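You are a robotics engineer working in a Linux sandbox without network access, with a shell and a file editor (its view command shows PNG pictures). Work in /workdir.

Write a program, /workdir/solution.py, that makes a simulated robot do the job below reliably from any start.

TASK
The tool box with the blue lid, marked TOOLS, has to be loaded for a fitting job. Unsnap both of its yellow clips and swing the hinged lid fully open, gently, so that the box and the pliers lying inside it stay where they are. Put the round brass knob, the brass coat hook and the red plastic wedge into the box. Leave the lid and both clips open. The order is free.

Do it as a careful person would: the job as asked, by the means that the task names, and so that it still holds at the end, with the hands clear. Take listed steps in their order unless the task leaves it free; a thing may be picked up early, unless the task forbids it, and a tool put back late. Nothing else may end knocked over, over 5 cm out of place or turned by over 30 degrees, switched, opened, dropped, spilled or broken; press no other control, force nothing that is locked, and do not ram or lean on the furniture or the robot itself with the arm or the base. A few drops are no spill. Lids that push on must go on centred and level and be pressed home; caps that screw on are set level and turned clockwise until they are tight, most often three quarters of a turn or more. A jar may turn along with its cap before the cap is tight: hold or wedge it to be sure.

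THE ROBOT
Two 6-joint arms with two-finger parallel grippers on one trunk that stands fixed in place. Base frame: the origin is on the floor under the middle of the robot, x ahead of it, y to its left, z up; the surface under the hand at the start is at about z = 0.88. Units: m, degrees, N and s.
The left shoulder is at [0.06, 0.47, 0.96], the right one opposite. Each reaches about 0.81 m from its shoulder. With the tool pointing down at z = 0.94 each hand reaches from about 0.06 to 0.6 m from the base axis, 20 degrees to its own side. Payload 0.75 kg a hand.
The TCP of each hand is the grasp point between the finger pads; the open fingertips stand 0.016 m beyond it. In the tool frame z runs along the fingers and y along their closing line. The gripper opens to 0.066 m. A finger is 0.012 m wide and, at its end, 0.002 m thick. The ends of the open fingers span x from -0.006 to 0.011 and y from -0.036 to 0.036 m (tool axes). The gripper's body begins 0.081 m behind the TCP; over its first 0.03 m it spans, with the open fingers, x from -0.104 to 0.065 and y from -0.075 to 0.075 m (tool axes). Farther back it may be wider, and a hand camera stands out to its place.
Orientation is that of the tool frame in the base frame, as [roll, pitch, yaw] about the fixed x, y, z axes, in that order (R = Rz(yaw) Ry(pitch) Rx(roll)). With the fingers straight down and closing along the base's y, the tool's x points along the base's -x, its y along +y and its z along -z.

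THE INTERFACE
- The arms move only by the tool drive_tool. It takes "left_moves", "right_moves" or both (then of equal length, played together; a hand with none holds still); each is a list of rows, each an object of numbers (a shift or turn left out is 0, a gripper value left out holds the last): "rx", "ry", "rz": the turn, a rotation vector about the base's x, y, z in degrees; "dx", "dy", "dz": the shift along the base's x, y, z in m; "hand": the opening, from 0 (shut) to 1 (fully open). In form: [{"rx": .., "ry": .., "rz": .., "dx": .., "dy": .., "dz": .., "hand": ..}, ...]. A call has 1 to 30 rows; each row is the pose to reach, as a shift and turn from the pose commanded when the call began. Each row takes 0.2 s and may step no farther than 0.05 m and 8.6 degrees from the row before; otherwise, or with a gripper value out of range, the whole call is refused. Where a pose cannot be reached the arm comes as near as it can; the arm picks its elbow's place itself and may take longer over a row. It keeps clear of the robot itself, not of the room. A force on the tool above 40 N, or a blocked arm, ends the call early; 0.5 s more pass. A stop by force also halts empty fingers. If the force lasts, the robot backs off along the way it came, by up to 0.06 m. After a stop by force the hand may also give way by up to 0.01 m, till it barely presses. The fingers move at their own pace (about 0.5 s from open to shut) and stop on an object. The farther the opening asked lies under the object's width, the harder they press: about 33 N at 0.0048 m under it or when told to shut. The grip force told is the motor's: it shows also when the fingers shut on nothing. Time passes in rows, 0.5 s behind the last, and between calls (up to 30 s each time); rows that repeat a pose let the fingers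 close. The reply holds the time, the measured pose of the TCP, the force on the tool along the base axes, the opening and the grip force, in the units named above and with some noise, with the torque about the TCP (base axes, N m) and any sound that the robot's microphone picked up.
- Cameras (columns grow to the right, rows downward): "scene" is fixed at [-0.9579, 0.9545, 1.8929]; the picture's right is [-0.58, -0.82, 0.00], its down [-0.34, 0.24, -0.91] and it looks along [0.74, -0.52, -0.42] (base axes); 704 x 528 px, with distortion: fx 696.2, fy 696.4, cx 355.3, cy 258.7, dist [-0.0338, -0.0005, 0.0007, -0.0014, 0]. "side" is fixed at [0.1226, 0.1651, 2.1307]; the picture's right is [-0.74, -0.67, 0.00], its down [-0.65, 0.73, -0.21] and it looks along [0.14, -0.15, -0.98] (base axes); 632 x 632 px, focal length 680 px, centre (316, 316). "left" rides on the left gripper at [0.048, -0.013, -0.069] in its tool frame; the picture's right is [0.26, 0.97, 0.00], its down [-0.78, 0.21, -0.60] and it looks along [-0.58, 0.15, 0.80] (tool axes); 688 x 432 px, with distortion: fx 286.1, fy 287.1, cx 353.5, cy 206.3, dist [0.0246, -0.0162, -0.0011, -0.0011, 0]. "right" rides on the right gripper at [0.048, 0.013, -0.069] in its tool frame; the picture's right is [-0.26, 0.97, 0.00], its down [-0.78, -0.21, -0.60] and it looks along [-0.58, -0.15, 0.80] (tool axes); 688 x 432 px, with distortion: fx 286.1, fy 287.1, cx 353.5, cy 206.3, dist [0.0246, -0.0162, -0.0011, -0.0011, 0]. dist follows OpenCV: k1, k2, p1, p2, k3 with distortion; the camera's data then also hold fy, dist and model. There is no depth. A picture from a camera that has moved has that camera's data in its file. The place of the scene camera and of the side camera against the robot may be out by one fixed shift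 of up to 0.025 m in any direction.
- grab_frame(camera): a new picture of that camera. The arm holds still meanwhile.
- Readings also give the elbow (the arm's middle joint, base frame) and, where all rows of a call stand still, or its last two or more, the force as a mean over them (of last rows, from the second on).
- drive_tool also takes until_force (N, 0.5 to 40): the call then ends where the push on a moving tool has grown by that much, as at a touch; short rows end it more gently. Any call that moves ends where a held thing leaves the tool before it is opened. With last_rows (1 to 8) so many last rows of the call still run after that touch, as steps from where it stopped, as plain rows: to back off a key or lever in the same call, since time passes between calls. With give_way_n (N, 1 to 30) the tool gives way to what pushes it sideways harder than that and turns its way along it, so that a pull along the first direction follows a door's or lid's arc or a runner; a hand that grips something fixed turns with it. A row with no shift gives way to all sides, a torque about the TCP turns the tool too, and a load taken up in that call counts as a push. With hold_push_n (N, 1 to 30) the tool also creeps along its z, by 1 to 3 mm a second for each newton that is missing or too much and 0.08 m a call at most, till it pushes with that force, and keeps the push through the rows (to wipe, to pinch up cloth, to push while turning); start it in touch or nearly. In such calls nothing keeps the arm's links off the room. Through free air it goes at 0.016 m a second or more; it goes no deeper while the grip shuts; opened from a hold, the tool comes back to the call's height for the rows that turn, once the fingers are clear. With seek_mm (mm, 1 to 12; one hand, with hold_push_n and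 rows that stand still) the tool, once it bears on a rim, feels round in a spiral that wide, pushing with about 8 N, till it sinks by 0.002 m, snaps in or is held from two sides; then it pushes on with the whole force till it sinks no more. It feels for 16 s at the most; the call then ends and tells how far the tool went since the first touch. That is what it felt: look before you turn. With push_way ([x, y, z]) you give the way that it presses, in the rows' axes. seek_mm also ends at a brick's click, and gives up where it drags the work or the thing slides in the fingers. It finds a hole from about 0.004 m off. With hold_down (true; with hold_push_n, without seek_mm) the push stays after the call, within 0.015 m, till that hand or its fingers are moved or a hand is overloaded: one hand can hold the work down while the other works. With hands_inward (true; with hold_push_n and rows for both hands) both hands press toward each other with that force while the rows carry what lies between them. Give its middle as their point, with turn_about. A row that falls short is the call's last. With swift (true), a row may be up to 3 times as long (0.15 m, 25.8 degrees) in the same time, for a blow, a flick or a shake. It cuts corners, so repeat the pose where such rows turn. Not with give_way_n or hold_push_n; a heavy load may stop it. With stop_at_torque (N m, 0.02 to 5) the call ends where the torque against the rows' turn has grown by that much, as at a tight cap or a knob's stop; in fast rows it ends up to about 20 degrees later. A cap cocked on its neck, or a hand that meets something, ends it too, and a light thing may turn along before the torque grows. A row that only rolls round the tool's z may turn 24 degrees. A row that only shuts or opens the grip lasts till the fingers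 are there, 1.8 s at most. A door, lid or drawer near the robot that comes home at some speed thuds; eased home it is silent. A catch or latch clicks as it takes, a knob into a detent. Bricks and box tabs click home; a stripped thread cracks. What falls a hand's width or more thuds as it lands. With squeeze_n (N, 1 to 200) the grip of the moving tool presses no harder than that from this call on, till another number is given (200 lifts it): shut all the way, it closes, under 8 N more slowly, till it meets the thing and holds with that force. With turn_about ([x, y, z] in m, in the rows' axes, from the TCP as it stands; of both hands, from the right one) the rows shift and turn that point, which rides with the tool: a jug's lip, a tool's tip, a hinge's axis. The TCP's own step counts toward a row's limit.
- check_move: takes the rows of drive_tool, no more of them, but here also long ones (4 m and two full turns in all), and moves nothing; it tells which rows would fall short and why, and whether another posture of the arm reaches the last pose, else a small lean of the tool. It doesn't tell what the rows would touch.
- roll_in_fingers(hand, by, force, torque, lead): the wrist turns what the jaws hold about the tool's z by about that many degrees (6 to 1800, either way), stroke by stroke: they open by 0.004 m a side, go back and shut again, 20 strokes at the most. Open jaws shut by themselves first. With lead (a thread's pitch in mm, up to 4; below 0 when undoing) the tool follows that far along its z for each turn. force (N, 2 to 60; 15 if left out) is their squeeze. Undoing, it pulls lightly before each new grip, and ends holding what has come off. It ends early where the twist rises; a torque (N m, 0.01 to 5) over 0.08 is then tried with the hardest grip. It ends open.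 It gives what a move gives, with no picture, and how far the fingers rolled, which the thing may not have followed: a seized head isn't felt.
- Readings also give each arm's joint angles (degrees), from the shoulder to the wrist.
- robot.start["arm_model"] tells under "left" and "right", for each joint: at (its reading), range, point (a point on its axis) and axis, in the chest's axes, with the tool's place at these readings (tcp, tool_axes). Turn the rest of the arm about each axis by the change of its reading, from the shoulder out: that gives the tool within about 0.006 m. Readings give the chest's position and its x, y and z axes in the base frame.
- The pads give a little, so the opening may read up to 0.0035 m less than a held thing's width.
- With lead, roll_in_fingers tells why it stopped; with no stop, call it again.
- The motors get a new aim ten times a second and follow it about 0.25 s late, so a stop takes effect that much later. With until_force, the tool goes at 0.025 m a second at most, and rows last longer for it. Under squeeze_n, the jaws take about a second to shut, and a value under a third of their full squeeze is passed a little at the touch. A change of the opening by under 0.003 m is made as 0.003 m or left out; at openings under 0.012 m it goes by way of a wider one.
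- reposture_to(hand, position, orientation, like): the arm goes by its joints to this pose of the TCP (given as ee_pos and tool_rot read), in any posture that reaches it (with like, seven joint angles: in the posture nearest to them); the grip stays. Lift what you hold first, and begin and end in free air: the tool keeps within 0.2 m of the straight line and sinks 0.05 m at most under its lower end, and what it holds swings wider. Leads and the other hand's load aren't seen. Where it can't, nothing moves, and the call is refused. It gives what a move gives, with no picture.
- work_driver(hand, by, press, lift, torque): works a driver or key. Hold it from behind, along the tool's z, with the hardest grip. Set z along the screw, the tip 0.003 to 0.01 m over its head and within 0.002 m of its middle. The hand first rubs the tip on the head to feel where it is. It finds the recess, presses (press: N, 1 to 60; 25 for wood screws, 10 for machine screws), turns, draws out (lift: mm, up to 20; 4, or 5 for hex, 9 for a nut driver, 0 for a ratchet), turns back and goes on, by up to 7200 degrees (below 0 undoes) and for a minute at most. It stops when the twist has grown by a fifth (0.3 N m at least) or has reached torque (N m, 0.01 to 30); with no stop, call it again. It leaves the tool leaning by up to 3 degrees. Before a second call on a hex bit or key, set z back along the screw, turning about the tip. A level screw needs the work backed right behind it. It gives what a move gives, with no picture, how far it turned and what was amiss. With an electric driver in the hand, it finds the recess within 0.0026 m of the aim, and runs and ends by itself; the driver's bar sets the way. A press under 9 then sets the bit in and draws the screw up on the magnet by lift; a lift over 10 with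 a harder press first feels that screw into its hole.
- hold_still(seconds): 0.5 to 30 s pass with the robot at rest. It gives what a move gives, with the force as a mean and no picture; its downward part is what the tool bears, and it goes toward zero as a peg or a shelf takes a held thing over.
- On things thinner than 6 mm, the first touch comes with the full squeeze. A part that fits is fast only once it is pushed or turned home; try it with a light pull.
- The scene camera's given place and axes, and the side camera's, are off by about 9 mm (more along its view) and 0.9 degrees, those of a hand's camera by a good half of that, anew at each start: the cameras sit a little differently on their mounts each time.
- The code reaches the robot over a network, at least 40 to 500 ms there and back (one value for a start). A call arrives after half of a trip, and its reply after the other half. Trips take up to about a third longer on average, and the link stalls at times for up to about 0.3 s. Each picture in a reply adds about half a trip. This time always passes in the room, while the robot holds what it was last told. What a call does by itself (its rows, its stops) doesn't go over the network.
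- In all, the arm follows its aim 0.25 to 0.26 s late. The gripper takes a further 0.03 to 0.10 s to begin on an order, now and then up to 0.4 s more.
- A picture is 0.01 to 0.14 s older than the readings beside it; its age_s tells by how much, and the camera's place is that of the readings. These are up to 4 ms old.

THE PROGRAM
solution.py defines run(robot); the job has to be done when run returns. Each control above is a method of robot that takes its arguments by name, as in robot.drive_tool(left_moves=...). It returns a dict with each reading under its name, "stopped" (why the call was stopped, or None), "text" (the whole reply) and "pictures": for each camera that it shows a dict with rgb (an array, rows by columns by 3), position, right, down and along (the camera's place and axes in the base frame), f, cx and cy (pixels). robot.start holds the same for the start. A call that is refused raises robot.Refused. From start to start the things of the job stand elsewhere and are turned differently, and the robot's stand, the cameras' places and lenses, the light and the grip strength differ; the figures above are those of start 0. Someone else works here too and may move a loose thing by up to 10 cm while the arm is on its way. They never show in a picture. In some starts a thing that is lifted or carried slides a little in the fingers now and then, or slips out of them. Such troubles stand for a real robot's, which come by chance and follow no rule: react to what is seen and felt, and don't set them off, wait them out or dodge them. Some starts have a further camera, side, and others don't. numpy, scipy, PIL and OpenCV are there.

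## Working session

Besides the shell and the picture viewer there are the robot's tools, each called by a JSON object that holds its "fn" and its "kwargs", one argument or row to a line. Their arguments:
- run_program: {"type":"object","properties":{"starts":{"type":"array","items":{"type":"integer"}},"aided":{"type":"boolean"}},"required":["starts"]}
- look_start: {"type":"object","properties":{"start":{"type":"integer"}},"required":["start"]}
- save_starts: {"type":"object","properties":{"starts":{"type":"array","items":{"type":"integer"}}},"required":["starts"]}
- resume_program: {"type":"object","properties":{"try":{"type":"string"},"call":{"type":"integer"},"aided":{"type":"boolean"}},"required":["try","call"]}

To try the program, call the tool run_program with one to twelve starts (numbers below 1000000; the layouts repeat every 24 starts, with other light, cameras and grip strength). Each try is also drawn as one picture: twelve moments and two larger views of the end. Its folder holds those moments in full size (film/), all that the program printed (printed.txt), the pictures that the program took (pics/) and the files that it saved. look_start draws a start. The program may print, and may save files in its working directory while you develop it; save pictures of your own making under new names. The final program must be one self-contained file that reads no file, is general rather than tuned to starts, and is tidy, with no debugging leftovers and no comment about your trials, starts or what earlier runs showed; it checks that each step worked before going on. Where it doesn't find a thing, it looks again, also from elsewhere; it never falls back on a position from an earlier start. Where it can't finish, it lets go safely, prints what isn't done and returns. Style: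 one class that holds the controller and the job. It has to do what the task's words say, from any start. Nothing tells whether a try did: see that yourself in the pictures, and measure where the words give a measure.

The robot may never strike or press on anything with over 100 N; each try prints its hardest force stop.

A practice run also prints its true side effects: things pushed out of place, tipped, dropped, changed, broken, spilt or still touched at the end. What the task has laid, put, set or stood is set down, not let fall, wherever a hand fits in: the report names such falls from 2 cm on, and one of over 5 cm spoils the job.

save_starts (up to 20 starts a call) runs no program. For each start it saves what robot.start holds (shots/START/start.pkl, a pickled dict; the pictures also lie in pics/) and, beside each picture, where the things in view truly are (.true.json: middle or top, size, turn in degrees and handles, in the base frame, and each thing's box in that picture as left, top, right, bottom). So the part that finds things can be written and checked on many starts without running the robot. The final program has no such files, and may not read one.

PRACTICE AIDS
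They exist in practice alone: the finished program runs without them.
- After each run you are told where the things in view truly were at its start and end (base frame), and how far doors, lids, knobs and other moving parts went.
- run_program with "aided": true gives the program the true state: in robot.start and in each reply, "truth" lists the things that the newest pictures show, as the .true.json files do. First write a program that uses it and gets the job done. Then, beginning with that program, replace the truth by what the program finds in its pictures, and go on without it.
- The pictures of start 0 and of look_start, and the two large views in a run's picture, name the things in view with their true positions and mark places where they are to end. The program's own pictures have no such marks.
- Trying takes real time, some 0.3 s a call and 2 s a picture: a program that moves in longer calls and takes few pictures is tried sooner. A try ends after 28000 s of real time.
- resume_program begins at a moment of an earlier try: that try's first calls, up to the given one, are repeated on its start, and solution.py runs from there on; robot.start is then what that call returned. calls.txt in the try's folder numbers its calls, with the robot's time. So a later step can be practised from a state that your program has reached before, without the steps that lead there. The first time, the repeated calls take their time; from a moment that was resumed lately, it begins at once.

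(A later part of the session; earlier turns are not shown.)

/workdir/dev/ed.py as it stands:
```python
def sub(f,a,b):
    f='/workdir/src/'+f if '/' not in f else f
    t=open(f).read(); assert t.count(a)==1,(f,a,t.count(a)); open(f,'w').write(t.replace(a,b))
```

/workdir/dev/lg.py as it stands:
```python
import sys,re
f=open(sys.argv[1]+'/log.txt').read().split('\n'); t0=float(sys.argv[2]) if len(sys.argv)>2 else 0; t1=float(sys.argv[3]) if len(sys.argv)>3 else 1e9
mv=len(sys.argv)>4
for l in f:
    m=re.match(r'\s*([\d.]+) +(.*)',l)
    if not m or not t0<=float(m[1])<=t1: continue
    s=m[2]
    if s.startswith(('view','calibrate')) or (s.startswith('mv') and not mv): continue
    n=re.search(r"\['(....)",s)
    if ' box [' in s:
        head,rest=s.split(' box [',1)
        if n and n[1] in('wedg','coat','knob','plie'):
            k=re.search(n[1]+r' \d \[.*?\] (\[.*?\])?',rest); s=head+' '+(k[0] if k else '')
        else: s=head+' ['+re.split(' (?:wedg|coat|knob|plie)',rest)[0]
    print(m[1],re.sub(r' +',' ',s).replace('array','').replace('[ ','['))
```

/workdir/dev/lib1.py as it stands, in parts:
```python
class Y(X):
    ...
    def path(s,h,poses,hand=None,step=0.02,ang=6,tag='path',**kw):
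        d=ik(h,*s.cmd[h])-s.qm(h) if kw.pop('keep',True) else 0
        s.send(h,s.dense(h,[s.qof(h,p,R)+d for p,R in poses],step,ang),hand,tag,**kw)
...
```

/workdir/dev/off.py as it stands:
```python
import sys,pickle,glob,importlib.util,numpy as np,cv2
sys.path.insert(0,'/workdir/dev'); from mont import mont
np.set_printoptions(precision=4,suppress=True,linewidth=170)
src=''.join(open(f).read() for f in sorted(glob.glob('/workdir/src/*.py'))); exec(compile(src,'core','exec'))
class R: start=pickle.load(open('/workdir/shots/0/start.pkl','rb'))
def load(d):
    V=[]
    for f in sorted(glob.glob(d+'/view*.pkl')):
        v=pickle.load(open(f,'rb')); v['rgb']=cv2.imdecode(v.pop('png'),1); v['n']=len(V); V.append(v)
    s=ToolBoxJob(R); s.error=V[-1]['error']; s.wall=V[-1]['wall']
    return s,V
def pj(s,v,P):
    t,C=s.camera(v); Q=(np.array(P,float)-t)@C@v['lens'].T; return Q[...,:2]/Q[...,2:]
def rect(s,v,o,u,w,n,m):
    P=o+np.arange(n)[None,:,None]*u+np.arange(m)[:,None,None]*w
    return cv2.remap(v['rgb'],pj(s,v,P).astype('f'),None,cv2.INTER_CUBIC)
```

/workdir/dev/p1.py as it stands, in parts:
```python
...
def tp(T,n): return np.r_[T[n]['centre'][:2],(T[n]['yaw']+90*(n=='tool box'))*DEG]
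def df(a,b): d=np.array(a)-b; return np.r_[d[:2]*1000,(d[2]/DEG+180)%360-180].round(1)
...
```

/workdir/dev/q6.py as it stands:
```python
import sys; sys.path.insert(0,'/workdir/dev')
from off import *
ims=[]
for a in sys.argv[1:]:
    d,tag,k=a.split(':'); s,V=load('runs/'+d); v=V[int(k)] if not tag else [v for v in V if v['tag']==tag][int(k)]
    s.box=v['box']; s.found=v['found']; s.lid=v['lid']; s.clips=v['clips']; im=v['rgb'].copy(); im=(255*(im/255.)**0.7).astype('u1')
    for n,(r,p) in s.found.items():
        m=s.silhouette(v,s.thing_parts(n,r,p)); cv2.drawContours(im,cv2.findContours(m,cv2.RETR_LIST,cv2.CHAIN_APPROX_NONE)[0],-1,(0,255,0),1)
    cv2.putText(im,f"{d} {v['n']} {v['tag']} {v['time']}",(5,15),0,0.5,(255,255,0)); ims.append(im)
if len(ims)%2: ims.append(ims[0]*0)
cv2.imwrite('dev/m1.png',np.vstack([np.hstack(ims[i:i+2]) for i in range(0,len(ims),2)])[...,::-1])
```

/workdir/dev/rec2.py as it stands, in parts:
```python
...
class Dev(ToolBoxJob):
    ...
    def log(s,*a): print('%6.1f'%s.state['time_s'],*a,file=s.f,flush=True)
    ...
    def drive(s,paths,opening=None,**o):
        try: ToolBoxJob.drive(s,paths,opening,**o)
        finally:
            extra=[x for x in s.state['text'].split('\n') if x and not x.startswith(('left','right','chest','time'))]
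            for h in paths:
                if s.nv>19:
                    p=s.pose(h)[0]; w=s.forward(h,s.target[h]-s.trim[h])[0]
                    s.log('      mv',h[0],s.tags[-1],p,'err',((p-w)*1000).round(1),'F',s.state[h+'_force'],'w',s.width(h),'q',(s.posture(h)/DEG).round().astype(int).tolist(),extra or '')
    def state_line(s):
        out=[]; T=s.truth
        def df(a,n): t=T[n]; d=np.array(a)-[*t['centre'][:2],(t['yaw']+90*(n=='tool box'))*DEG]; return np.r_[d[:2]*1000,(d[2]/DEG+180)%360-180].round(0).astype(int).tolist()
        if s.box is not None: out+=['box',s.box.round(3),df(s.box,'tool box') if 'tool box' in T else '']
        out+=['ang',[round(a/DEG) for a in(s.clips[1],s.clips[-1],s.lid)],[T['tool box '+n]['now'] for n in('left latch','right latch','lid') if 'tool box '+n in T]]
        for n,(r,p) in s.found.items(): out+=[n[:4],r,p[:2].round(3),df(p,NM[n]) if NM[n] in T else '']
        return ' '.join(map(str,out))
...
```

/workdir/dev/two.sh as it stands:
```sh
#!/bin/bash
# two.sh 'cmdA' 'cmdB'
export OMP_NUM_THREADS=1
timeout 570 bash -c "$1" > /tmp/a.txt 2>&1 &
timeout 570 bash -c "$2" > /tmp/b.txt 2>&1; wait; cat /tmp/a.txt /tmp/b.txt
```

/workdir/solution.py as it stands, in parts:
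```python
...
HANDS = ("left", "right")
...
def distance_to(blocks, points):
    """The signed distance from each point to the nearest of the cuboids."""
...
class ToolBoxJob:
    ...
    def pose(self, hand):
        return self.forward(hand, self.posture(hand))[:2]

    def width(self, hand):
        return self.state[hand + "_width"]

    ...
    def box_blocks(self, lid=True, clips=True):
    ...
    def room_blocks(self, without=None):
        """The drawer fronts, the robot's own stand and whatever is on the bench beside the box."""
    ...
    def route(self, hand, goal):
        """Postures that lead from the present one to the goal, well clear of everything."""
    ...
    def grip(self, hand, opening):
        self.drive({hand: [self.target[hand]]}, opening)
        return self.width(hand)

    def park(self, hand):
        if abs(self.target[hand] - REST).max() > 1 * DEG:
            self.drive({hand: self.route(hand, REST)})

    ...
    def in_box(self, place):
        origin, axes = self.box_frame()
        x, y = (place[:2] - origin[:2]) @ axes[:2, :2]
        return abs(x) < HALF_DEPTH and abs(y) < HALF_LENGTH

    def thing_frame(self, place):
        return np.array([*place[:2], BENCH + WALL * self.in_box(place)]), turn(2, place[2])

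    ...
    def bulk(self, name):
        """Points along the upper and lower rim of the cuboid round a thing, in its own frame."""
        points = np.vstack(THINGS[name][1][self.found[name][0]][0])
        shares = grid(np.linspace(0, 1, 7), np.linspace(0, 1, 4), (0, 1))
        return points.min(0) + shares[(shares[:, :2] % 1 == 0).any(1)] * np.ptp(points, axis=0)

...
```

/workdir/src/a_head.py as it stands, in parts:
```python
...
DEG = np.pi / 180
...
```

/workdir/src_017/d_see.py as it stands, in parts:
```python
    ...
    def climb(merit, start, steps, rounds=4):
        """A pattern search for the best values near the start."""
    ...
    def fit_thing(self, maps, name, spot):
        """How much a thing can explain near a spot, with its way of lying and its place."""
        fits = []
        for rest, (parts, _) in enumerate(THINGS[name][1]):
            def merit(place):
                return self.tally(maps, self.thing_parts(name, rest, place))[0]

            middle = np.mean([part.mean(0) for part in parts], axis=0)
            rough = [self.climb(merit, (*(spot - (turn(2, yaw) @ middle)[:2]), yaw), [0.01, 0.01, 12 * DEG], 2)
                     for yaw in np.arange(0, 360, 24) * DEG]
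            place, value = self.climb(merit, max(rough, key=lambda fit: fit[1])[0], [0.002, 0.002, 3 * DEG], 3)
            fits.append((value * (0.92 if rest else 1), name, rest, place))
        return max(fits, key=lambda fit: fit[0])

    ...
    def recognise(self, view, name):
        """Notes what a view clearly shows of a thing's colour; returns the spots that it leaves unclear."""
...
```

View /workdir/dev/m1.png

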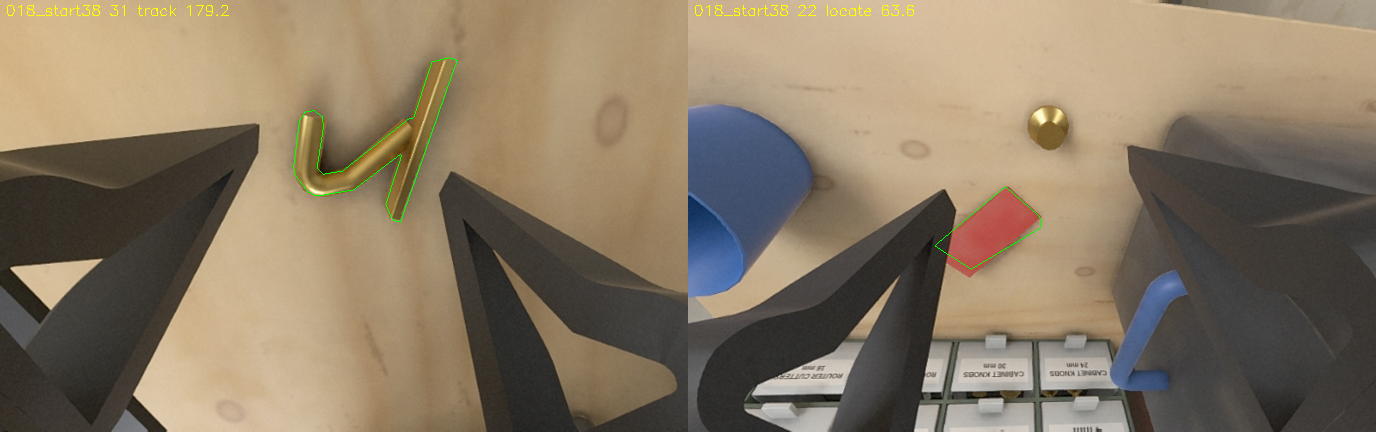

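```bash
cd /workdir && cat > /tmp/e.py <<'E'
import sys; sys.path.insert(0,'/workdir/dev')
from ed import sub
sub('d_see.py','''            place, value = self.climb(merit, max(rough, key=lambda fit: fit[1])[0], [0.002, 0.002, 3 * DEG], 3)
            fits.append((value * (0.92 if rest else 1), name, rest, place))
''','''            for end_for_end in (0, np.pi):
                start = max(rough, key=lambda fit: fit[1])[0] + [0, 0, end_for_end]
                place, value = self.climb(merit, start, [0.002, 0.002, 3 * DEG], 3)
                fits.append((value * (0.92 if rest else 1), name, rest, place))
''')
E
python3 /tmp/e.py
cat > dev/r3.py <<'E'
from p1 import *
# refit the wedge in all 'locate' views that show it: yaw error
for d in sorted(glob.glob('runs/01[578]_*'))[int(sys.argv[1])::2]:
    s,V=load(d); out=[]
    for i,v in enumerate(V[:-1]):
        w=V[i+1]
        if v['tag']=='locate' and 'wedge' not in v['found'] and 'wedge' in w['found']:
            s.box=v['box']; s.lid=v['lid']; s.clips=v['clips']; s.cups=v['cups']; s.found=dict(v['found']); s.white=v['white']
            s.recognise(v,'wedge'); T=tp(v['truth'],'levelling wedge')
            if 'wedge' in s.found: out.append((round(df(w['found']['wedge'][1],T)[2]),round(df(s.found['wedge'][1],T)[2])))
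    print(d[5:],out,flush=True)
E
dev/two.sh 'python3 dev/r3.py 0' 'python3 dev/r3.py 1'
```

```text
015_start10 [(-1, -1), (0, -1), (0, 0), (0, 0)]
015_start2 [(0, 0), (0, 0)]
017_start0 [(1, 1), (1, 1)]
017_start16 [(1, 1), (0, 0), (1, 1)]
017_start19 [(0, 0), (0, -1)]
017_start7 [(0, 0), (0, -1), (0, 0)]
018_start24 [(1, 1), (0, 0)]
018_start30 [(-1, -1), (0, 0)]
018_start38 [(-180, 0), (-180, -1)]
018_start40 [(1, 1), (1, 1), (0, 0)]
015_start13 [(0, 0), (0, 0), (1, 1)]
015_start5 [(0, 0), (-1, 0), (0, 0)]
017_start12 [(0, -1), (0, 0)]
017_start17 [(1, 1), (1, 1), (0, 0)]
017_start3 [(-179, 0), (0, 0), (0, 0)]
017_start9 [(0, 0), (179, 0)]
018_start26 [(0, 0), (0, 0)]
018_start35 [(-1, -1), (-1, -1)]
018_start39 [(0, 1), (0, 0), (1, 1)]
018_start43 [(0, 1), (0, 0)]
```

```bash
cd /workdir && cat > dev/inj.py <<'E'

class Inj(Dev):
    def __init__(s,robot):
        Dev.__init__(s,robot); s.rng=np.random.default_rng(int(abs(np.sum(robot.start['pictures']['left']['rgb'].astype(int))))%100000); s.did=set()
    def locate(s,name,*a):
        Dev.locate(s,name,*a)
        if s.tags[-1]=='stow' and ('m',name) not in s.did and MOVE:
            s.did.add(('m',name)); r,old=s.found[name]
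            for _ in range(200):
                a=s.rng.uniform(0,7); d=s.rng.uniform(0.02,0.1); p=old+[d*np.cos(a),d*np.sin(a),s.rng.normal(0,.5)]; o,ax=s.thing_frame(p)
                if not s.in_box(p) and s.wall-0.09>p[0]>s.wall-0.305 and distance_to(s.room_blocks(without=name)+s.box_blocks(),o+s.bulk(name)@ax.T).min()>0.04:
                    s.found[name]=r,p; s.log('INJECT move',name,p-old); break
    def travel(s,hand,goal):
        if s.held and s.tags[-1]=='put_in' and ('s',s.held[0]) not in s.did and SLIP:
            s.did.add(('s',s.held[0])); s.park(HANDS[hand=='left']); s.trim[hand]=np.zeros(6)
            P=[s.target[hand],*s.route(hand,goal)]; P=np.vstack([np.linspace(a,b,6)[1:] for a,b in zip(P,P[1:])]); k=int(s.rng.uniform(0,0.85)*len(P))
            s.drive({hand:P[:k+1]}); s.log('INJECT slip',s.held[0],s.pose(hand)[0]); s.grip(hand,s.width(hand)+0.012); s.grip(hand,0)
            raise RuntimeError('injected slip')
        Dev.travel(s,hand,goal)
def run(robot):
    s=Inj(robot)
    try: s.run()
    except Exception: print(traceback.format_exc()[-700:])
    s.log('END',s.state_line())
E
(cat src/*.py dev/rec2.py dev/inj.py; echo 'MOVE,SLIP=True,True') > solution.py; python3 -c "import ast;ast.parse(open('solution.py').read())"
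```

```text
(no output)
```

{"fn": "run_program", "kwargs": {
  "starts": [45,46,47,42],
  "aided": true
}}

```text
start 45: the program ran to its end; ended at 511 s after 272 calls; force stops 0; side effects: none; picture: runs/019_start45/film.png
truly, at the start (base frame, m): tool box left latch middle [0.291, 0.217, 1.006], turned to 0.0 degrees (shut 0.0, open 90.0); tool box right latch middle [0.291, -0.023, 1.006], turned to 0.0 degrees (shut 0.0, open 90.0); tool box lid middle [0.408, 0.097, 1.048], turned to -0.0 degrees (shut 0.0, open 100.0); cabinet knob middle [0.41, -0.226, 0.892], turned 78.0 degrees; tool box middle [0.41, 0.097, 0.96], turned -90.0 degrees; coat hook middle [0.363, 0.393, 0.887], turned 177.0 degrees; levelling wedge middle [0.549, -0.295, 0.887], turned -10.0 degrees; parts cup middle [0.37, -0.51, 0.92], turned -90.0 degrees; screw cup middle [0.37, 0.657, 0.92], turned -90.0 degrees; large wire connector middle [0.616, 0.362, 1.2], turned 94.0 degrees; large angle bracket middle [0.633, -0.351, 1.102], turned -172.0 degrees; large angle bracket middle [0.635, -0.315, 1.102], turned 9.0 degrees; medium wire connector drawer middle [0.667, 0.432, 1.202], slid to 0.0 (shut 0.0, open 0.111); medium metric fluted dowel drawer middle [0.667, 0.432, 1.1], slid to -0.0 (shut 0.0, open 0.111); small metric wire connector drawer middle [0.667, -0.428, 1.1], slid to 0.0 (shut 0.0, open 0.111); large metric wire connector drawer middle [0.667, -0.524, 1.1], slid to 0.0 (shut 0.0, open 0.111)
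truly, at the end (base frame, m): tool box left latch middle [0.292, 0.223, 1.0], turned to 90.0 degrees (shut 0.0, open 90.0); tool box right latch middle [0.292, -0.029, 1.0], turned to 90.0 degrees (shut 0.0, open 90.0); tool box lid middle [0.541, 0.097, 1.143], turned to 100.0 degrees (shut 0.0, open 100.0); cabinet knob middle [0.468, 0.046, 0.897], turned -29.0 degrees; tool box middle [0.411, 0.097, 0.96], turned -90.0 degrees; coat hook middle [0.407, 0.227, 0.891], turned 90.0 degrees; levelling wedge middle [0.464, -0.031, 0.892], turned -97.0 degrees; pliers middle [0.403, 0.096, 0.893], turned -90.0 degrees; parts cup middle [0.37, -0.51, 0.92], turned -90.0 degrees; screw cup middle [0.37, 0.657, 0.92], turned -90.0 degrees; large wire connector middle [0.616, 0.362, 1.2], turned 94.0 degrees; large angle bracket middle [0.635, -0.315, 1.102], turned 9.0 degrees; large angle bracket middle [0.633, -0.351, 1.102], turned -172.0 degrees; medium wire connector drawer middle [0.667, 0.432, 1.202], slid to 0.0 (shut 0.0, open 0.111); small metric wire connector drawer middle [0.667, -0.428, 1.1], slid to 0.0 (shut 0.0, open 0.111); medium metric fluted dowel drawer middle [0.667, 0.432, 1.1], slid to -0.0 (shut 0.0, open 0.111)
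truly, parts that move: tool box left latch turns from 0 (shut) to 90 (open) degrees: 0 at the start, 0 to 90 on the way, 90 at the end; tool box right latch turns from 0 (shut) to 90 (open) degrees: 0 at the start, 0 to 90 on the way, 90 at the end; tool box lid turns from 0 (shut) to 100 (open) degrees: -0 at the start, -0 to 100 on the way, 100 at the end; medium wire connector drawer slides from 0 (shut) to 111 (open) mm: 0 at the start, 0 to 0 on the way, 0 at the end; medium metric fluted dowel drawer slides from 0 (shut) to 111 (open) mm: -0 at the start, -0 to -0 on the way, -0 at the end; small metric wire connector drawer slides from 0 (shut) to 111 (open) mm: 0 at the start, 0 to 0 on the way, 0 at the end; large metric wire connector drawer slides from 0 (shut) to 111 (open) mm: 0 at the start, 0 to 0 on the way, 0 at the end; small wire connector drawer slides from 0 (shut) to 111 (open) mm: 0 at the start, 0 to 0 on the way, 0 at the end
Trying again, as the wedge is no longer where it was.
Trying again, as injected slip.
Trying again, as the knob is no longer where it was.
Trying again, as injected slip.
Trying again, as the coat hook is no longer where it was.
Trying again, as injected slip.
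The box is open and loaded.

start 46: the program ran to its end; ended at 441 s after 223 calls; force stops 0; side effects: wedge was dropped, not set down; picture: runs/019_start46/film.png
truly, at the start (base frame, m): tool box left latch middle [0.291, 0.192, 1.006], turned to 0.0 degrees (shut 0.0, open 90.0); tool box right latch middle [0.291, -0.048, 1.006], turned to 0.0 degrees (shut 0.0, open 90.0); tool box lid middle [0.408, 0.072, 1.048], turned to -0.0 degrees (shut 0.0, open 100.0); cabinet knob middle [0.378, -0.292, 0.892], turned 148.0 degrees; tool box middle [0.41, 0.072, 0.96], turned -90.0 degrees; coat hook middle [0.371, 0.404, 0.887], turned -90.0 degrees; levelling wedge middle [0.53, -0.39, 0.887], turned -28.0 degrees; parts cup middle [0.37, -0.56, 0.92], turned -90.0 degrees; screw cup middle [0.37, 0.632, 0.92], turned -90.0 degrees; large angle bracket middle [0.635, -0.365, 1.102], turned 9.0 degrees; small wire connector drawer middle [0.667, 0.478, 1.202], slid to 0.0 (shut 0.0, open 0.111); small metric fluted dowel drawer middle [0.667, 0.478, 1.1], slid to 0.0 (shut 0.0, open 0.111); small metric wire connector drawer middle [0.667, -0.478, 1.1], slid to 0.0 (shut 0.0, open 0.111); medium wire connector drawer middle [0.667, 0.382, 1.202], slid to 0.0 (shut 0.0, open 0.111); medium metric fluted dowel drawer middle [0.667, 0.382, 1.1], slid to -0.0 (shut 0.0, open 0.111); large angle bracket drawer middle [0.667, -0.382, 1.1], slid to 0.0 (shut 0.0, open 0.111)
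truly, at the end (base frame, m): tool box left latch middle [0.291, 0.197, 1.0], turned to 90.0 degrees (shut 0.0, open 90.0); tool box right latch middle [0.291, -0.055, 1.0], turned to 90.0 degrees (shut 0.0, open 90.0); tool box lid middle [0.54, 0.072, 1.143], turned to 100.0 degrees (shut 0.0, open 100.0); cabinet knob middle [0.474, 0.054, 0.897], turned -5.0 degrees; tool box middle [0.41, 0.072, 0.96], turned -90.0 degrees; coat hook middle [0.413, 0.202, 0.892], turned 89.0 degrees; levelling wedge middle [0.439, -0.07, 0.886], turned 102.0 degrees; pliers middle [0.402, 0.071, 0.893], turned -90.0 degrees; parts cup middle [0.37, -0.56, 0.92], turned -90.0 degrees; screw cup middle [0.37, 0.632, 0.92], turned -90.0 degrees; large angle bracket middle [0.635, -0.365, 1.102], turned 9.0 degrees; small wire connector drawer middle [0.667, 0.478, 1.202], slid to 0.0 (shut 0.0, open 0.111); small metric fluted dowel drawer middle [0.667, 0.478, 1.1], slid to 0.0 (shut 0.0, open 0.111); medium wire connector drawer middle [0.667, 0.382, 1.202], slid to 0.0 (shut 0.0, open 0.111); small metric wire connector drawer middle [0.667, -0.478, 1.1], slid to 0.0 (shut 0.0, open 0.111); medium metric fluted dowel drawer middle [0.667, 0.382, 1.1], slid to -0.0 (shut 0.0, open 0.111)
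truly, parts that move: tool box left latch turns from 0 (shut) to 90 (open) degrees: 0 at the start, 0 to 90 on the way, 90 at the end; tool box right latch turns from 0 (shut) to 90 (open) degrees: 0 at the start, 0 to 90 on the way, 90 at the end; tool box lid turns from 0 (shut) to 100 (open) degrees: -0 at the start, -0 to 100 on the way, 100 at the end; small wire connector drawer slides from 0 (shut) to 111 (open) mm: 0 at the start, 0 to 0 on the way, 0 at the end; small metric fluted dowel drawer slides from 0 (shut) to 111 (open) mm: 0 at the start, 0 to 0 on the way, 0 at the end; small metric wire connector drawer slides from 0 (shut) to 111 (open) mm: 0 at the start, 0 to 0 on the way, 0 at the end; medium wire connector drawer slides from 0 (shut) to 111 (open) mm: 0 at the start, 0 to 0 on the way, 0 at the end; medium metric fluted dowel drawer slides from 0 (shut) to 111 (open) mm: -0 at the start, -0 to -0 on the way, -0 at the end
Trying again, as the wedge is no longer where it was.
Trying again, as injected slip.
Trying again, as the knob is no longer where it was.
Trying again, as injected slip.
Trying again, as the coat hook is no longer where it was.
Trying again, as injected slip.
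The box is open and loaded.

start 47: the program ran to its end; ended at 943 s after 542 calls; force stops 0; side effects: none; picture: runs/019_start47/film.png
truly, at the start (base frame, m): tool box left latch middle [0.291, 0.203, 1.006], turned to 0.0 degrees (shut 0.0, open 90.0); tool box right latch middle [0.291, -0.037, 1.006], turned to 0.0 degrees (shut 0.0, open 90.0); tool box lid middle [0.408, 0.083, 1.048], turned to -0.0 degrees (shut 0.0, open 100.0); cabinet knob middle [0.326, -0.223, 0.892], turned 89.0 degrees; tool box middle [0.41, 0.083, 0.96], turned -90.0 degrees; coat hook middle [0.313, 0.414, 0.887], turned 87.0 degrees; levelling wedge middle [0.455, -0.371, 0.887], turned 87.0 degrees; parts cup middle [0.37, -0.51, 0.92], turned -90.0 degrees; screw cup middle [0.37, 0.643, 0.92], turned -90.0 degrees; large angle bracket middle [0.635, -0.315, 1.102], turned 9.0 degrees; medium wire connector drawer middle [0.667, 0.432, 1.202], slid to 0.0 (shut 0.0, open 0.111); small metric wire connector drawer middle [0.667, -0.428, 1.1], slid to 0.0 (shut 0.0, open 0.111); medium metric fluted dowel drawer middle [0.667, 0.432, 1.1], slid to -0.0 (shut 0.0, open 0.111); small wire connector drawer middle [0.667, 0.528, 1.202], slid to 0.0 (shut 0.0, open 0.111); large metric wire connector drawer middle [0.667, -0.524, 1.1], slid to 0.0 (shut 0.0, open 0.111); small metric fluted dowel drawer middle [0.667, 0.528, 1.1], slid to 0.0 (shut 0.0, open 0.111)
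truly, at the end (base frame, m): tool box left latch middle [0.291, 0.209, 1.0], turned to 90.0 degrees (shut 0.0, open 90.0); tool box right latch middle [0.291, -0.043, 1.0], turned to 90.0 degrees (shut 0.0, open 90.0); tool box lid middle [0.54, 0.083, 1.143], turned to 99.8 degrees (shut 0.0, open 100.0); cabinet knob middle [0.447, 0.022, 0.897], turned -27.0 degrees; tool box middle [0.41, 0.083, 0.96], turned -90.0 degrees; coat hook middle [0.447, 0.438, 0.886], turned -40.0 degrees; levelling wedge middle [0.451, -0.046, 0.892], turned -52.0 degrees; parts cup middle [0.37, -0.51, 0.92], turned -90.0 degrees; screw cup middle [0.37, 0.643, 0.92], turned -90.0 degrees; medium wire connector drawer middle [0.667, 0.432, 1.202], slid to 0.0 (shut 0.0, open 0.111); medium metric fluted dowel drawer middle [0.667, 0.432, 1.1], slid to -0.0 (shut 0.0, open 0.111); small wire connector drawer middle [0.667, 0.528, 1.202], slid to 0.0 (shut 0.0, open 0.111); small metric fluted dowel drawer middle [0.667, 0.528, 1.1], slid to 0.0 (shut 0.0, open 0.111); large angle bracket middle [0.635, -0.315, 1.102], turned 9.0 degrees; medium door bumper drawer middle [0.667, 0.432, 1.268], slid to 0.0 (shut 0.0, open 0.111); small metric wire connector drawer middle [0.667, -0.428, 1.1], slid to 0.0 (shut 0.0, open 0.111)
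truly, parts that move: tool box left latch turns from 0 (shut) to 90 (open) degrees: 0 at the start, 0 to 90 on the way, 90 at the end; tool box right latch turns from 0 (shut) to 90 (open) degrees: 0 at the start, 0 to 90 on the way, 90 at the end; tool box lid turns from 0 (shut) to 100 (open) degrees: -0 at the start, -0 to 99.8 on the way, 99.8 at the end; medium wire connector drawer slides from 0 (shut) to 111 (open) mm: 0 at the start, 0 to 0 on the way, 0 at the end; small metric wire connector drawer slides from 0 (shut) to 111 (open) mm: 0 at the start, 0 to 0 on the way, 0 at the end; medium metric fluted dowel drawer slides from 0 (shut) to 111 (open) mm: -0 at the start, -0 to -0 on the way, -0 at the end; small wire connector drawer slides from 0 (shut) to 111 (open) mm: 0 at the start, 0 to 0 on the way, 0 at the end; large metric wire connector drawer slides from 0 (shut) to 111 (open) mm: 0 at the start, 0 to 0 on the way, 0 at the end
Trying again, as the wedge is no longer where it was.
Trying again, as injected slip.
Trying again, as the knob is no longer where it was.
Trying again, as injected slip.
Trying again, as the coat hook is no longer where it was.
Trying again, as injected slip.
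Trying again, as the coat hook is no longer where it was.
Trying again, as the coat hook is no longer where it was.
Trying again, as the coat hook is no longer where it was.
Trying again, as the coat hook is no longer where it was.
Trying again, as the coat hook is no longer where it was.
Trying again, as the coat hook is no longer where it was.
Trying again, as the coat hook is no longer where it was.
Trouble with the coat hook: the coat hook could not be set down in it.
Trying again, as the coat hook is no longer where it was.
Trying again, as the coat hook is no longer where it was.
Trying again, as the coat hook is no longer where it was.
Trying again, as the coat hook is no longer where it was.
Trying again, as the coat hook is no longer where it was.
Trying again, as the coat hook is no longer where it was.
Trying again, as the coat hook is no longer where it was.
Trying again, as the coat hook is no longer where it was.
Trying again, as the coat hook is no longer where it was.
Trouble with the coat hook: the coat hook could not be set down in it.
Trying again, as the coat hook is no longer where it was.
Trying again, as the coat hook is no longer where it was.
Trying again, as the coat hook is no longer where it was.
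Trying again, as the coat hook is no longer where it was.
Trying again, as the coat hook is no longer where it was.
Trying again, as the coat hook is no longer where it was.
Trying again, as the coat hook is no longer where it was.
Trying again, as the coat hook is no longer where it was.
Trying again, as the coat hook is no longer where it was.
Trouble with the coat hook: the coat hook could not be set down in it.
Not done: the coat hook.

start 42: the program ran to its end; ended at 464 s after 248 calls; force stops 0; side effects: none; picture: runs/019_start42/film.png
truly, at the start (base frame, m): tool box left latch middle [0.291, 0.032, 1.006], turned to 0.0 degrees (shut 0.0, open 90.0); tool box right latch middle [0.291, -0.208, 1.006], turned to 0.0 degrees (shut 0.0, open 90.0); tool box lid middle [0.408, -0.088, 1.048], turned to -0.0 degrees (shut 0.0, open 100.0); cabinet knob middle [0.325, -0.373, 0.892], turned -68.0 degrees; tool box middle [0.41, -0.088, 0.96], turned -90.0 degrees; coat hook middle [0.32, 0.307, 0.887], turned 55.0 degrees; levelling wedge middle [0.325, -0.49, 0.887], turned 114.0 degrees; screw cup middle [0.37, 0.472, 0.92], turned -90.0 degrees; parts cup middle [0.37, -0.61, 0.92], turned -90.0 degrees; large angle bracket middle [0.635, -0.415, 1.102], turned 9.0 degrees; small wire connector drawer middle [0.667, 0.428, 1.202], slid to 0.0 (shut 0.0, open 0.111); large angle bracket drawer middle [0.667, -0.432, 1.1], slid to 0.0 (shut 0.0, open 0.111); tiny wire connector drawer middle [0.667, 0.524, 1.202], slid to 0.0 (shut 0.0, open 0.111); small metric fluted dowel drawer middle [0.667, 0.428, 1.1], slid to 0.0 (shut 0.0, open 0.111); small metric wire connector drawer middle [0.667, -0.528, 1.1], slid to 0.0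 (shut 0.0, open 0.111); tiny metric fluted dowel drawer middle [0.667, 0.524, 1.1], slid to 0.0 (shut 0.0, open 0.111)
truly, at the end (base frame, m): tool box left latch middle [0.291, 0.034, 1.0], turned to 90.0 degrees (shut 0.0, open 90.0); tool box right latch middle [0.293, -0.218, 1.0], turned to 90.0 degrees (shut 0.0, open 90.0); tool box lid middle [0.541, -0.09, 1.143], turned to 99.7 degrees (shut 0.0, open 100.0); cabinet knob middle [0.4, 0.073, 0.897], turned 12.0 degrees; tool box middle [0.411, -0.091, 0.96], turned -90.0 degrees; coat hook middle [0.458, 0.031, 0.892], turned 60.0 degrees; levelling wedge middle [0.478, -0.173, 0.892], turned -93.0 degrees; pliers middle [0.403, -0.092, 0.893], turned -90.0 degrees; screw cup middle [0.37, 0.472, 0.92], turned -90.0 degrees; parts cup middle [0.37, -0.61, 0.92], turned -90.0 degrees; large angle bracket middle [0.635, -0.415, 1.102], turned 9.0 degrees; large angle bracket drawer middle [0.667, -0.432, 1.1], slid to 0.0 (shut 0.0, open 0.111); small metric wire connector drawer middle [0.667, -0.528, 1.1], slid to 0.0 (shut 0.0, open 0.111); small wire connector drawer middle [0.667, 0.428, 1.202], slid to 0.0 (shut 0.0, open 0.111); tiny wire connector drawer middle [0.667, 0.524, 1.202], slid to 0.0 (shut 0.0, open 0.111); small metric fluted dowel drawer middle [0.667, 0.428, 1.1], slid to 0.0 (shut 0.0, open 0.111)
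truly, parts that move: tool box left latch turns from 0 (shut) to 90 (open) degrees: 0 at the start, 0 to 90 on the way, 90 at the end; tool box right latch turns from 0 (shut) to 90 (open) degrees: 0 at the start, 0 to 90 on the way, 90 at the end; tool box lid turns from 0 (shut) to 100 (open) degrees: -0 at the start, -0 to 99.7 on the way, 99.7 at the end; small wire connector drawer slides from 0 (shut) to 111 (open) mm: 0 at the start, 0 to 0 on the way, 0 at the end; large angle bracket drawer slides from 0 (shut) to 111 (open) mm: 0 at the start, 0 to 0 on the way, 0 at the end; tiny wire connector drawer slides from 0 (shut) to 111 (open) mm: 0 at the start, 0 to 0 on the way, 0 at the end; small metric fluted dowel drawer slides from 0 (shut) to 111 (open) mm: 0 at the start, 0 to 0 on the way, 0 at the end; small metric wire connector drawer slides from 0 (shut) to 111 (open) mm: 0 at the start, 0 to 0 on the way, 0 at the end
Trying again, as the coat hook is no longer where it was.
Trying again, as injected slip.
Trying again, as the wedge is no longer where it was.
Trying again, as injected slip.
Trying again, as the knob is no longer where it was.
Trying again, as injected slip.
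The box is open and loaded.
```

```bash
cd /workdir; for k in 45 46 42; do echo == $k; python3 dev/lg.py runs/019_start$k 130 9000 | grep -E "INJECT slip|MOVED|^[0-9.]+ (shift |put_in|take|locate)" | cut -c1-125; done | grep -v "no longer" | head -90
```

```text
== 45
143.5 locate ['pliers'] plie 0 [0.415 0.094] [12, -2, 2]
149.8 locate ['wedge'] wedg 0 [0.552 -0.296] [3, -1, 1]
173.5 locate ['wedge'] wedg 0 [0.552 -0.296] [3, -1, 0]
197.2 take ['wedge'] wedg 0 [0.553 -0.297] [4, -2, 1]
200.4 INJECT slip wedge [0.4571 -0.2827 1.028 ]
202.7 put_in ['wedge'] RAISED RuntimeError('injected slip')
208.8 MOVED levelling wedge [0.549, -0.295, 0.887] [0.472, -0.282, 0.887] tilt 0
208.8 locate ['wedge'] wedg 0 [0.473 -0.284] [1, -2, 0]
232.7 take ['wedge'] wedg 0 [0.474 -0.284] [2, -2, 0]
255.1 MOVED levelling wedge [0.472, -0.282, 0.887] [0.464, -0.032, 0.892] tilt 0
255.1 put_in ['wedge'] True wedg 0 [0.467 -0.033] [3, -1, 0]
258.2 locate ['knob'] knob 0 [0.41 -0.229] [0, -3, -80]
277.7 locate ['knob'] knob 0 [0.412 -0.228] [2, -2, -84]
296.2 take ['knob'] knob 0 [0.412 -0.229] [2, -3, -84]
300.8 INJECT slip knob [0.46 -0.1493 1.182 ]
302.9 put_in ['knob'] RAISED RuntimeError('injected slip')
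308.9 MOVED cabinet knob [0.41, -0.226, 0.892] [0.383, -0.308, 0.892] tilt 106
312.0 locate ['knob'] knob 1 [0.38 -0.323] [-3, -15, -98]
338.0 take ['knob'] knob 1 [0.38 -0.323] [-3, -15, -97]
357.7 MOVED cabinet knob [0.383, -0.308, 0.892] [0.468, 0.046, 0.897] tilt 106
357.7 put_in ['knob'] True knob 1 [0.478 0.056] [10, 10, -95]
363.6 locate ['coat hook'] coat 0 [0.369 0.387] [6, -6, -1]
382.8 locate ['coat hook'] coat 0 [0.37 0.387] [7, -6, -1]
404.9 take ['coat hook'] coat 0 [0.37 0.388] [7, -5, -1]
410.3 INJECT slip coat hook [0.4562 0.3246 1.1183]
412.9 put_in ['coat hook'] RAISED RuntimeError('injected slip')
419.3 MOVED coat hook [0.363, 0.393, 0.887] [0.539, 0.473, 0.886] tilt 171
438.3 locate ['coat hook'] coat 1 [0.543 0.468] [4, -5, 3]
456.4 take ['coat hook'] coat 1 [0.542 0.47 ] [3, -3, -2]
464.9 shift ['coat hook'] coat 1 [0.476 0.42 ] [-63, -53, 3]
468.4 MOVED coat hook [0.539, 0.473, 0.886] [0.468, 0.433, 0.886] tilt 171
468.4 locate ['coat hook'] coat 1 [0.472 0.429] [4, -4, 2]
485.8 take ['coat hook'] coat 1 [0.473 0.429] [5, -4, 0]
507.0 MOVED coat hook [0.468, 0.433, 0.886] [0.407, 0.227, 0.891] tilt 171
507.0 put_in ['coat hook'] True coat 1 [0.413 0.223] [6, -4, 0]
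== 46
154.6 locate ['pliers'] plie 0 [0.403 0.073] [1, 2, 0]
163.1 locate ['wedge'] wedg 0 [0.526 -0.389] [-4, 1, 1]
185.9 locate ['wedge'] wedg 0 [0.526 -0.39 ] [-4, 0, 0]
208.1 take ['wedge'] wedg 0 [0.526 -0.39 ] [-4, 0, 0]
213.8 INJECT slip wedge [0.4118 -0.095 1.2055]
216.1 put_in ['wedge'] RAISED RuntimeError('injected slip')
227.4 MOVED levelling wedge [0.53, -0.39, 0.887] [0.439, -0.07, 0.886] tilt 172
229.3 locate ['wedge'] wedg 0 [0.434 -0.069] [-5, 1, 1]
232.9 locate ['knob'] knob 0 [0.374 -0.292] [-4, 0, -124]
258.7 locate ['knob'] knob 0 [0.374 -0.294] [-4, -2, -143]
277.1 take ['knob'] knob 0 [0.373 -0.294] [-5, -2, -143]
280.3 INJECT slip knob [0.4228 -0.264 1.0066]
282.5 put_in ['knob'] RAISED RuntimeError('injected slip')
288.3 MOVED cabinet knob [0.378, -0.292, 0.892] [0.426, -0.28, 0.892] tilt 106
288.3 locate ['knob'] knob 1 [0.418 -0.291] [-8, -11, -102]
314.6 take ['knob'] knob 1 [0.418 -0.291] [-8, -11, -102]
334.9 MOVED cabinet knob [0.426, -0.28, 0.892] [0.474, 0.054, 0.897] tilt 0
334.9 put_in ['knob'] False knob 1 [0.464 0.051] [-10, -3, -138]
343.3 locate ['knob'] knob 0 [0.468 0.056] [-6, 2, 41]
348.7 locate ['coat hook'] coat 0 [0.369 0.407] [-2, 3, 0]
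369.6 locate ['coat hook'] coat 0 [0.368 0.406] [-3, 2, -1]
388.3 take ['coat hook'] coat 0 [0.368 0.406] [-3, 2, 0]
391.6 INJECT slip coat hook [0.4009 0.4221 0.9978]
394.0 put_in ['coat hook'] RAISED RuntimeError('injected slip')
399.5 MOVED coat hook [0.371, 0.404, 0.887] [0.398, 0.411, 0.887] tilt 0
399.5 locate ['coat hook'] coat 0 [0.395 0.412] [-3, 1, 0]
417.0 take ['coat hook'] coat 0 [0.396 0.412] [-2, 1, 0]
437.2 MOVED coat hook [0.398, 0.411, 0.887] [0.413, 0.202, 0.892] tilt 0
437.2 put_in ['coat hook'] True coat 0 [0.403 0.204] [-10, 2, 0]
== 42
152.0 locate ['pliers'] plie 0 [0.408 -0.093] [5, -1, 1]
158.9 locate ['coat hook'] coat 0 [0.319 0.308] [-1, 1, 0]
180.1 locate ['coat hook'] coat 0 [0.32 0.308] [0, 1, 0]
202.6 take ['coat hook'] coat 0 [0.319 0.308] [-1, 1, 0]
205.4 INJECT slip coat hook [0.3394 0.2691 0.9763]
207.9 put_in ['coat hook'] RAISED RuntimeError('injected slip')
213.6 MOVED coat hook [0.32, 0.307, 0.887] [0.351, 0.289, 0.887] tilt 0
213.6 locate ['coat hook'] coat 0 [0.35 0.29] [-1, 1, 0]
231.8 take ['coat hook'] coat 0 [0.349 0.29 ] [-2, 1, -1]
250.7 MOVED coat hook [0.351, 0.289, 0.887] [0.458, 0.031, 0.892] tilt 0
250.7 put_in ['coat hook'] True coat 0 [0.452 0.03 ] [-6, -1, 2]
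257.3 locate ['wedge'] wedg 0 [0.321 -0.493] [-4, -3, 0]
279.5 locate ['wedge'] wedg 0 [0.321 -0.493] [-4, -3, 0]
308.1 take ['wedge'] wedg 0 [0.321 -0.487] [-4, 3, -2]
314.1 INJECT slip wedge [0.4226 -0.1562 1.1467]
316.4 put_in ['wedge'] RAISED RuntimeError('injected slip')
323.7 MOVED levelling wedge [0.325, -0.49, 0.887] [0.478, -0.173, 0.892] tilt 0
323.7 locate ['wedge'] wedg 0 [0.473 -0.173] [-5, 0, -180]
327.7 locate ['knob'] knob 0 [0.321 -0.375] [-4, -2, 97]
372.2 locate ['knob'] knob 0 [0.321 -0.376] [-4, -3, 76]
395.0 take ['knob'] knob 0 [0.321 -0.38 ] [-4, -7, 76]
398.5 INJECT slip knob [0.334 -0.4 1.0767]
400.5 put_in ['knob'] RAISED RuntimeError('injected slip')
```

```bash
cd /workdir && python3 dev/lg.py runs/019_start47 330 520 | grep -E "coat" | cut -c1-150 | head -30; python3 dev/q6.py 019_start47:locate:-1 019_start47:track:-1 019_start47:locate:-2 019_start47:track:-2
```

```text
361.3 recognise ['coat hook'] 0 ('coat hook', 0, (0.89), (1.0)) 
361.3 locate ['coat hook'] coat 0 [0.301 0.417] [-12, 3, 1]
361.3 INJECT move coat hook [0.0348 -0.052 0.3412]
361.3 landing ['coat hook'] price 0.41 left hold 0.21 tilt 35 w 0.045 (([-0. , 0.0715]), ([270., -5., 0., 25.])) 4.1s
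361.3 landing ['coat hook'] price 0.40 left hold 0.21 tilt 35 w 0.045 (([0.0002, 0.0727]), ([271., -5., 0., 22.])) 4.1s
375.2 track ['left', 'coat hook'] False ('coat hook', 0, (-0.94), (1.0)) [0.405 0.088 0.012] [-5, 5, 1] ang [89, 89, 101] [90.0, 90.0, 99.8]
375.2 take ['coat hook'] RAISED RuntimeError('the coat hook is no longer where it was')
375.2 put_in ['coat hook'] RAISED RuntimeError('the coat hook is no longer where it was')
383.7 recognise ['coat hook'] 1 ('coat hook', 0, (0.86), (0.75)) 
385.8 recognise ['coat hook'] 0 ('coat hook', 0, (0.89), (1.0)) 
385.8 locate ['coat hook'] coat 0 [0.301 0.417] [-12, 3, 1]
385.8 landing ['coat hook'] price 0.28 left hold 0.16 tilt 25 w 0.045 (([-0.0003, 0.0745]), ([270., -2., -0., 20.])) 4.6s
385.8 landing ['coat hook'] price 0.26 left hold 0.14 tilt 20 w 0.045 (([-0.0001, 0.0756]), ([-90., 2., -0., 22.])) 4.1s
400.5 track ['left', 'coat hook'] True ('coat hook', 0, (0.92), (1.0)) [0.405 0.088 0.012] [-5, 5, 1] ang [89, 89, 101] [90.0, 90.0, 99.8]
402.3 track ['left', 'coat hook'] True ('coat hook', 0, (0.92), (1.0)) [0.405 0.088 0.012] [-5, 5, 1] ang [89, 89, 101] [90.0, 90.0, 99.8]
405.6 take ['coat hook'] coat 0 [0.302 0.416] [-11, 2, 0]
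411.7 INJECT slip coat hook [0.4295 0.3533 1.1418]
413.8 put_in ['coat hook'] RAISED RuntimeError('injected slip')
421.4 MOVED coat hook [0.313, 0.414, 0.887] [0.447, 0.438, 0.886] tilt 171
421.4 recognise ['coat hook'] 1 ('coat hook', 0, (0.23), (0.01)) 
423.7 recognise ['coat hook'] 1 ('coat hook', 1, (0.8), (0.02)) 
426.0 recognise ['coat hook'] 0 ('coat hook', 1, (0.71), (1.0)) 
426.0 locate ['coat hook'] coat 1 [0.437 0.442] [-10, 4, -4]
426.0 landing ['coat hook'] price 0.15 left hold 0.07 tilt 10 w 0.045 (([-0.0012, 0.0781]), ([-93., 1., -0., 9.])) 4.6s
426.0 landing ['coat hook'] price 0.22 left hold 0.12 tilt 20 w 0.045 (([0.0001, 0.061 ]), ([271., -1., 0., 14.])) 4.7s
447.0 track ['left', 'coat hook'] True ('coat hook', 1, (0.58), (0.99)) [0.405 0.088 0.012] [-5, 5, 1] ang [89, 89, 101] [90.0, 90.0, 99.8]
449.7 track ['left', 'coat hook'] False ('coat hook', 1, (0.45), (0.98)) [0.405 0.088 0.012] [-5, 5, 1] ang [89, 89, 101] [90.0, 90.0, 99.8]
449.7 take ['coat hook'] RAISED RuntimeError('the coat hook is no longer where it was')
449.7 put_in ['coat hook'] RAISED RuntimeError('the coat hook is no longer where it was')
454.3 recognise ['coat hook'] 0 ('coat hook', 1, (0.62), (1.0)) 
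```

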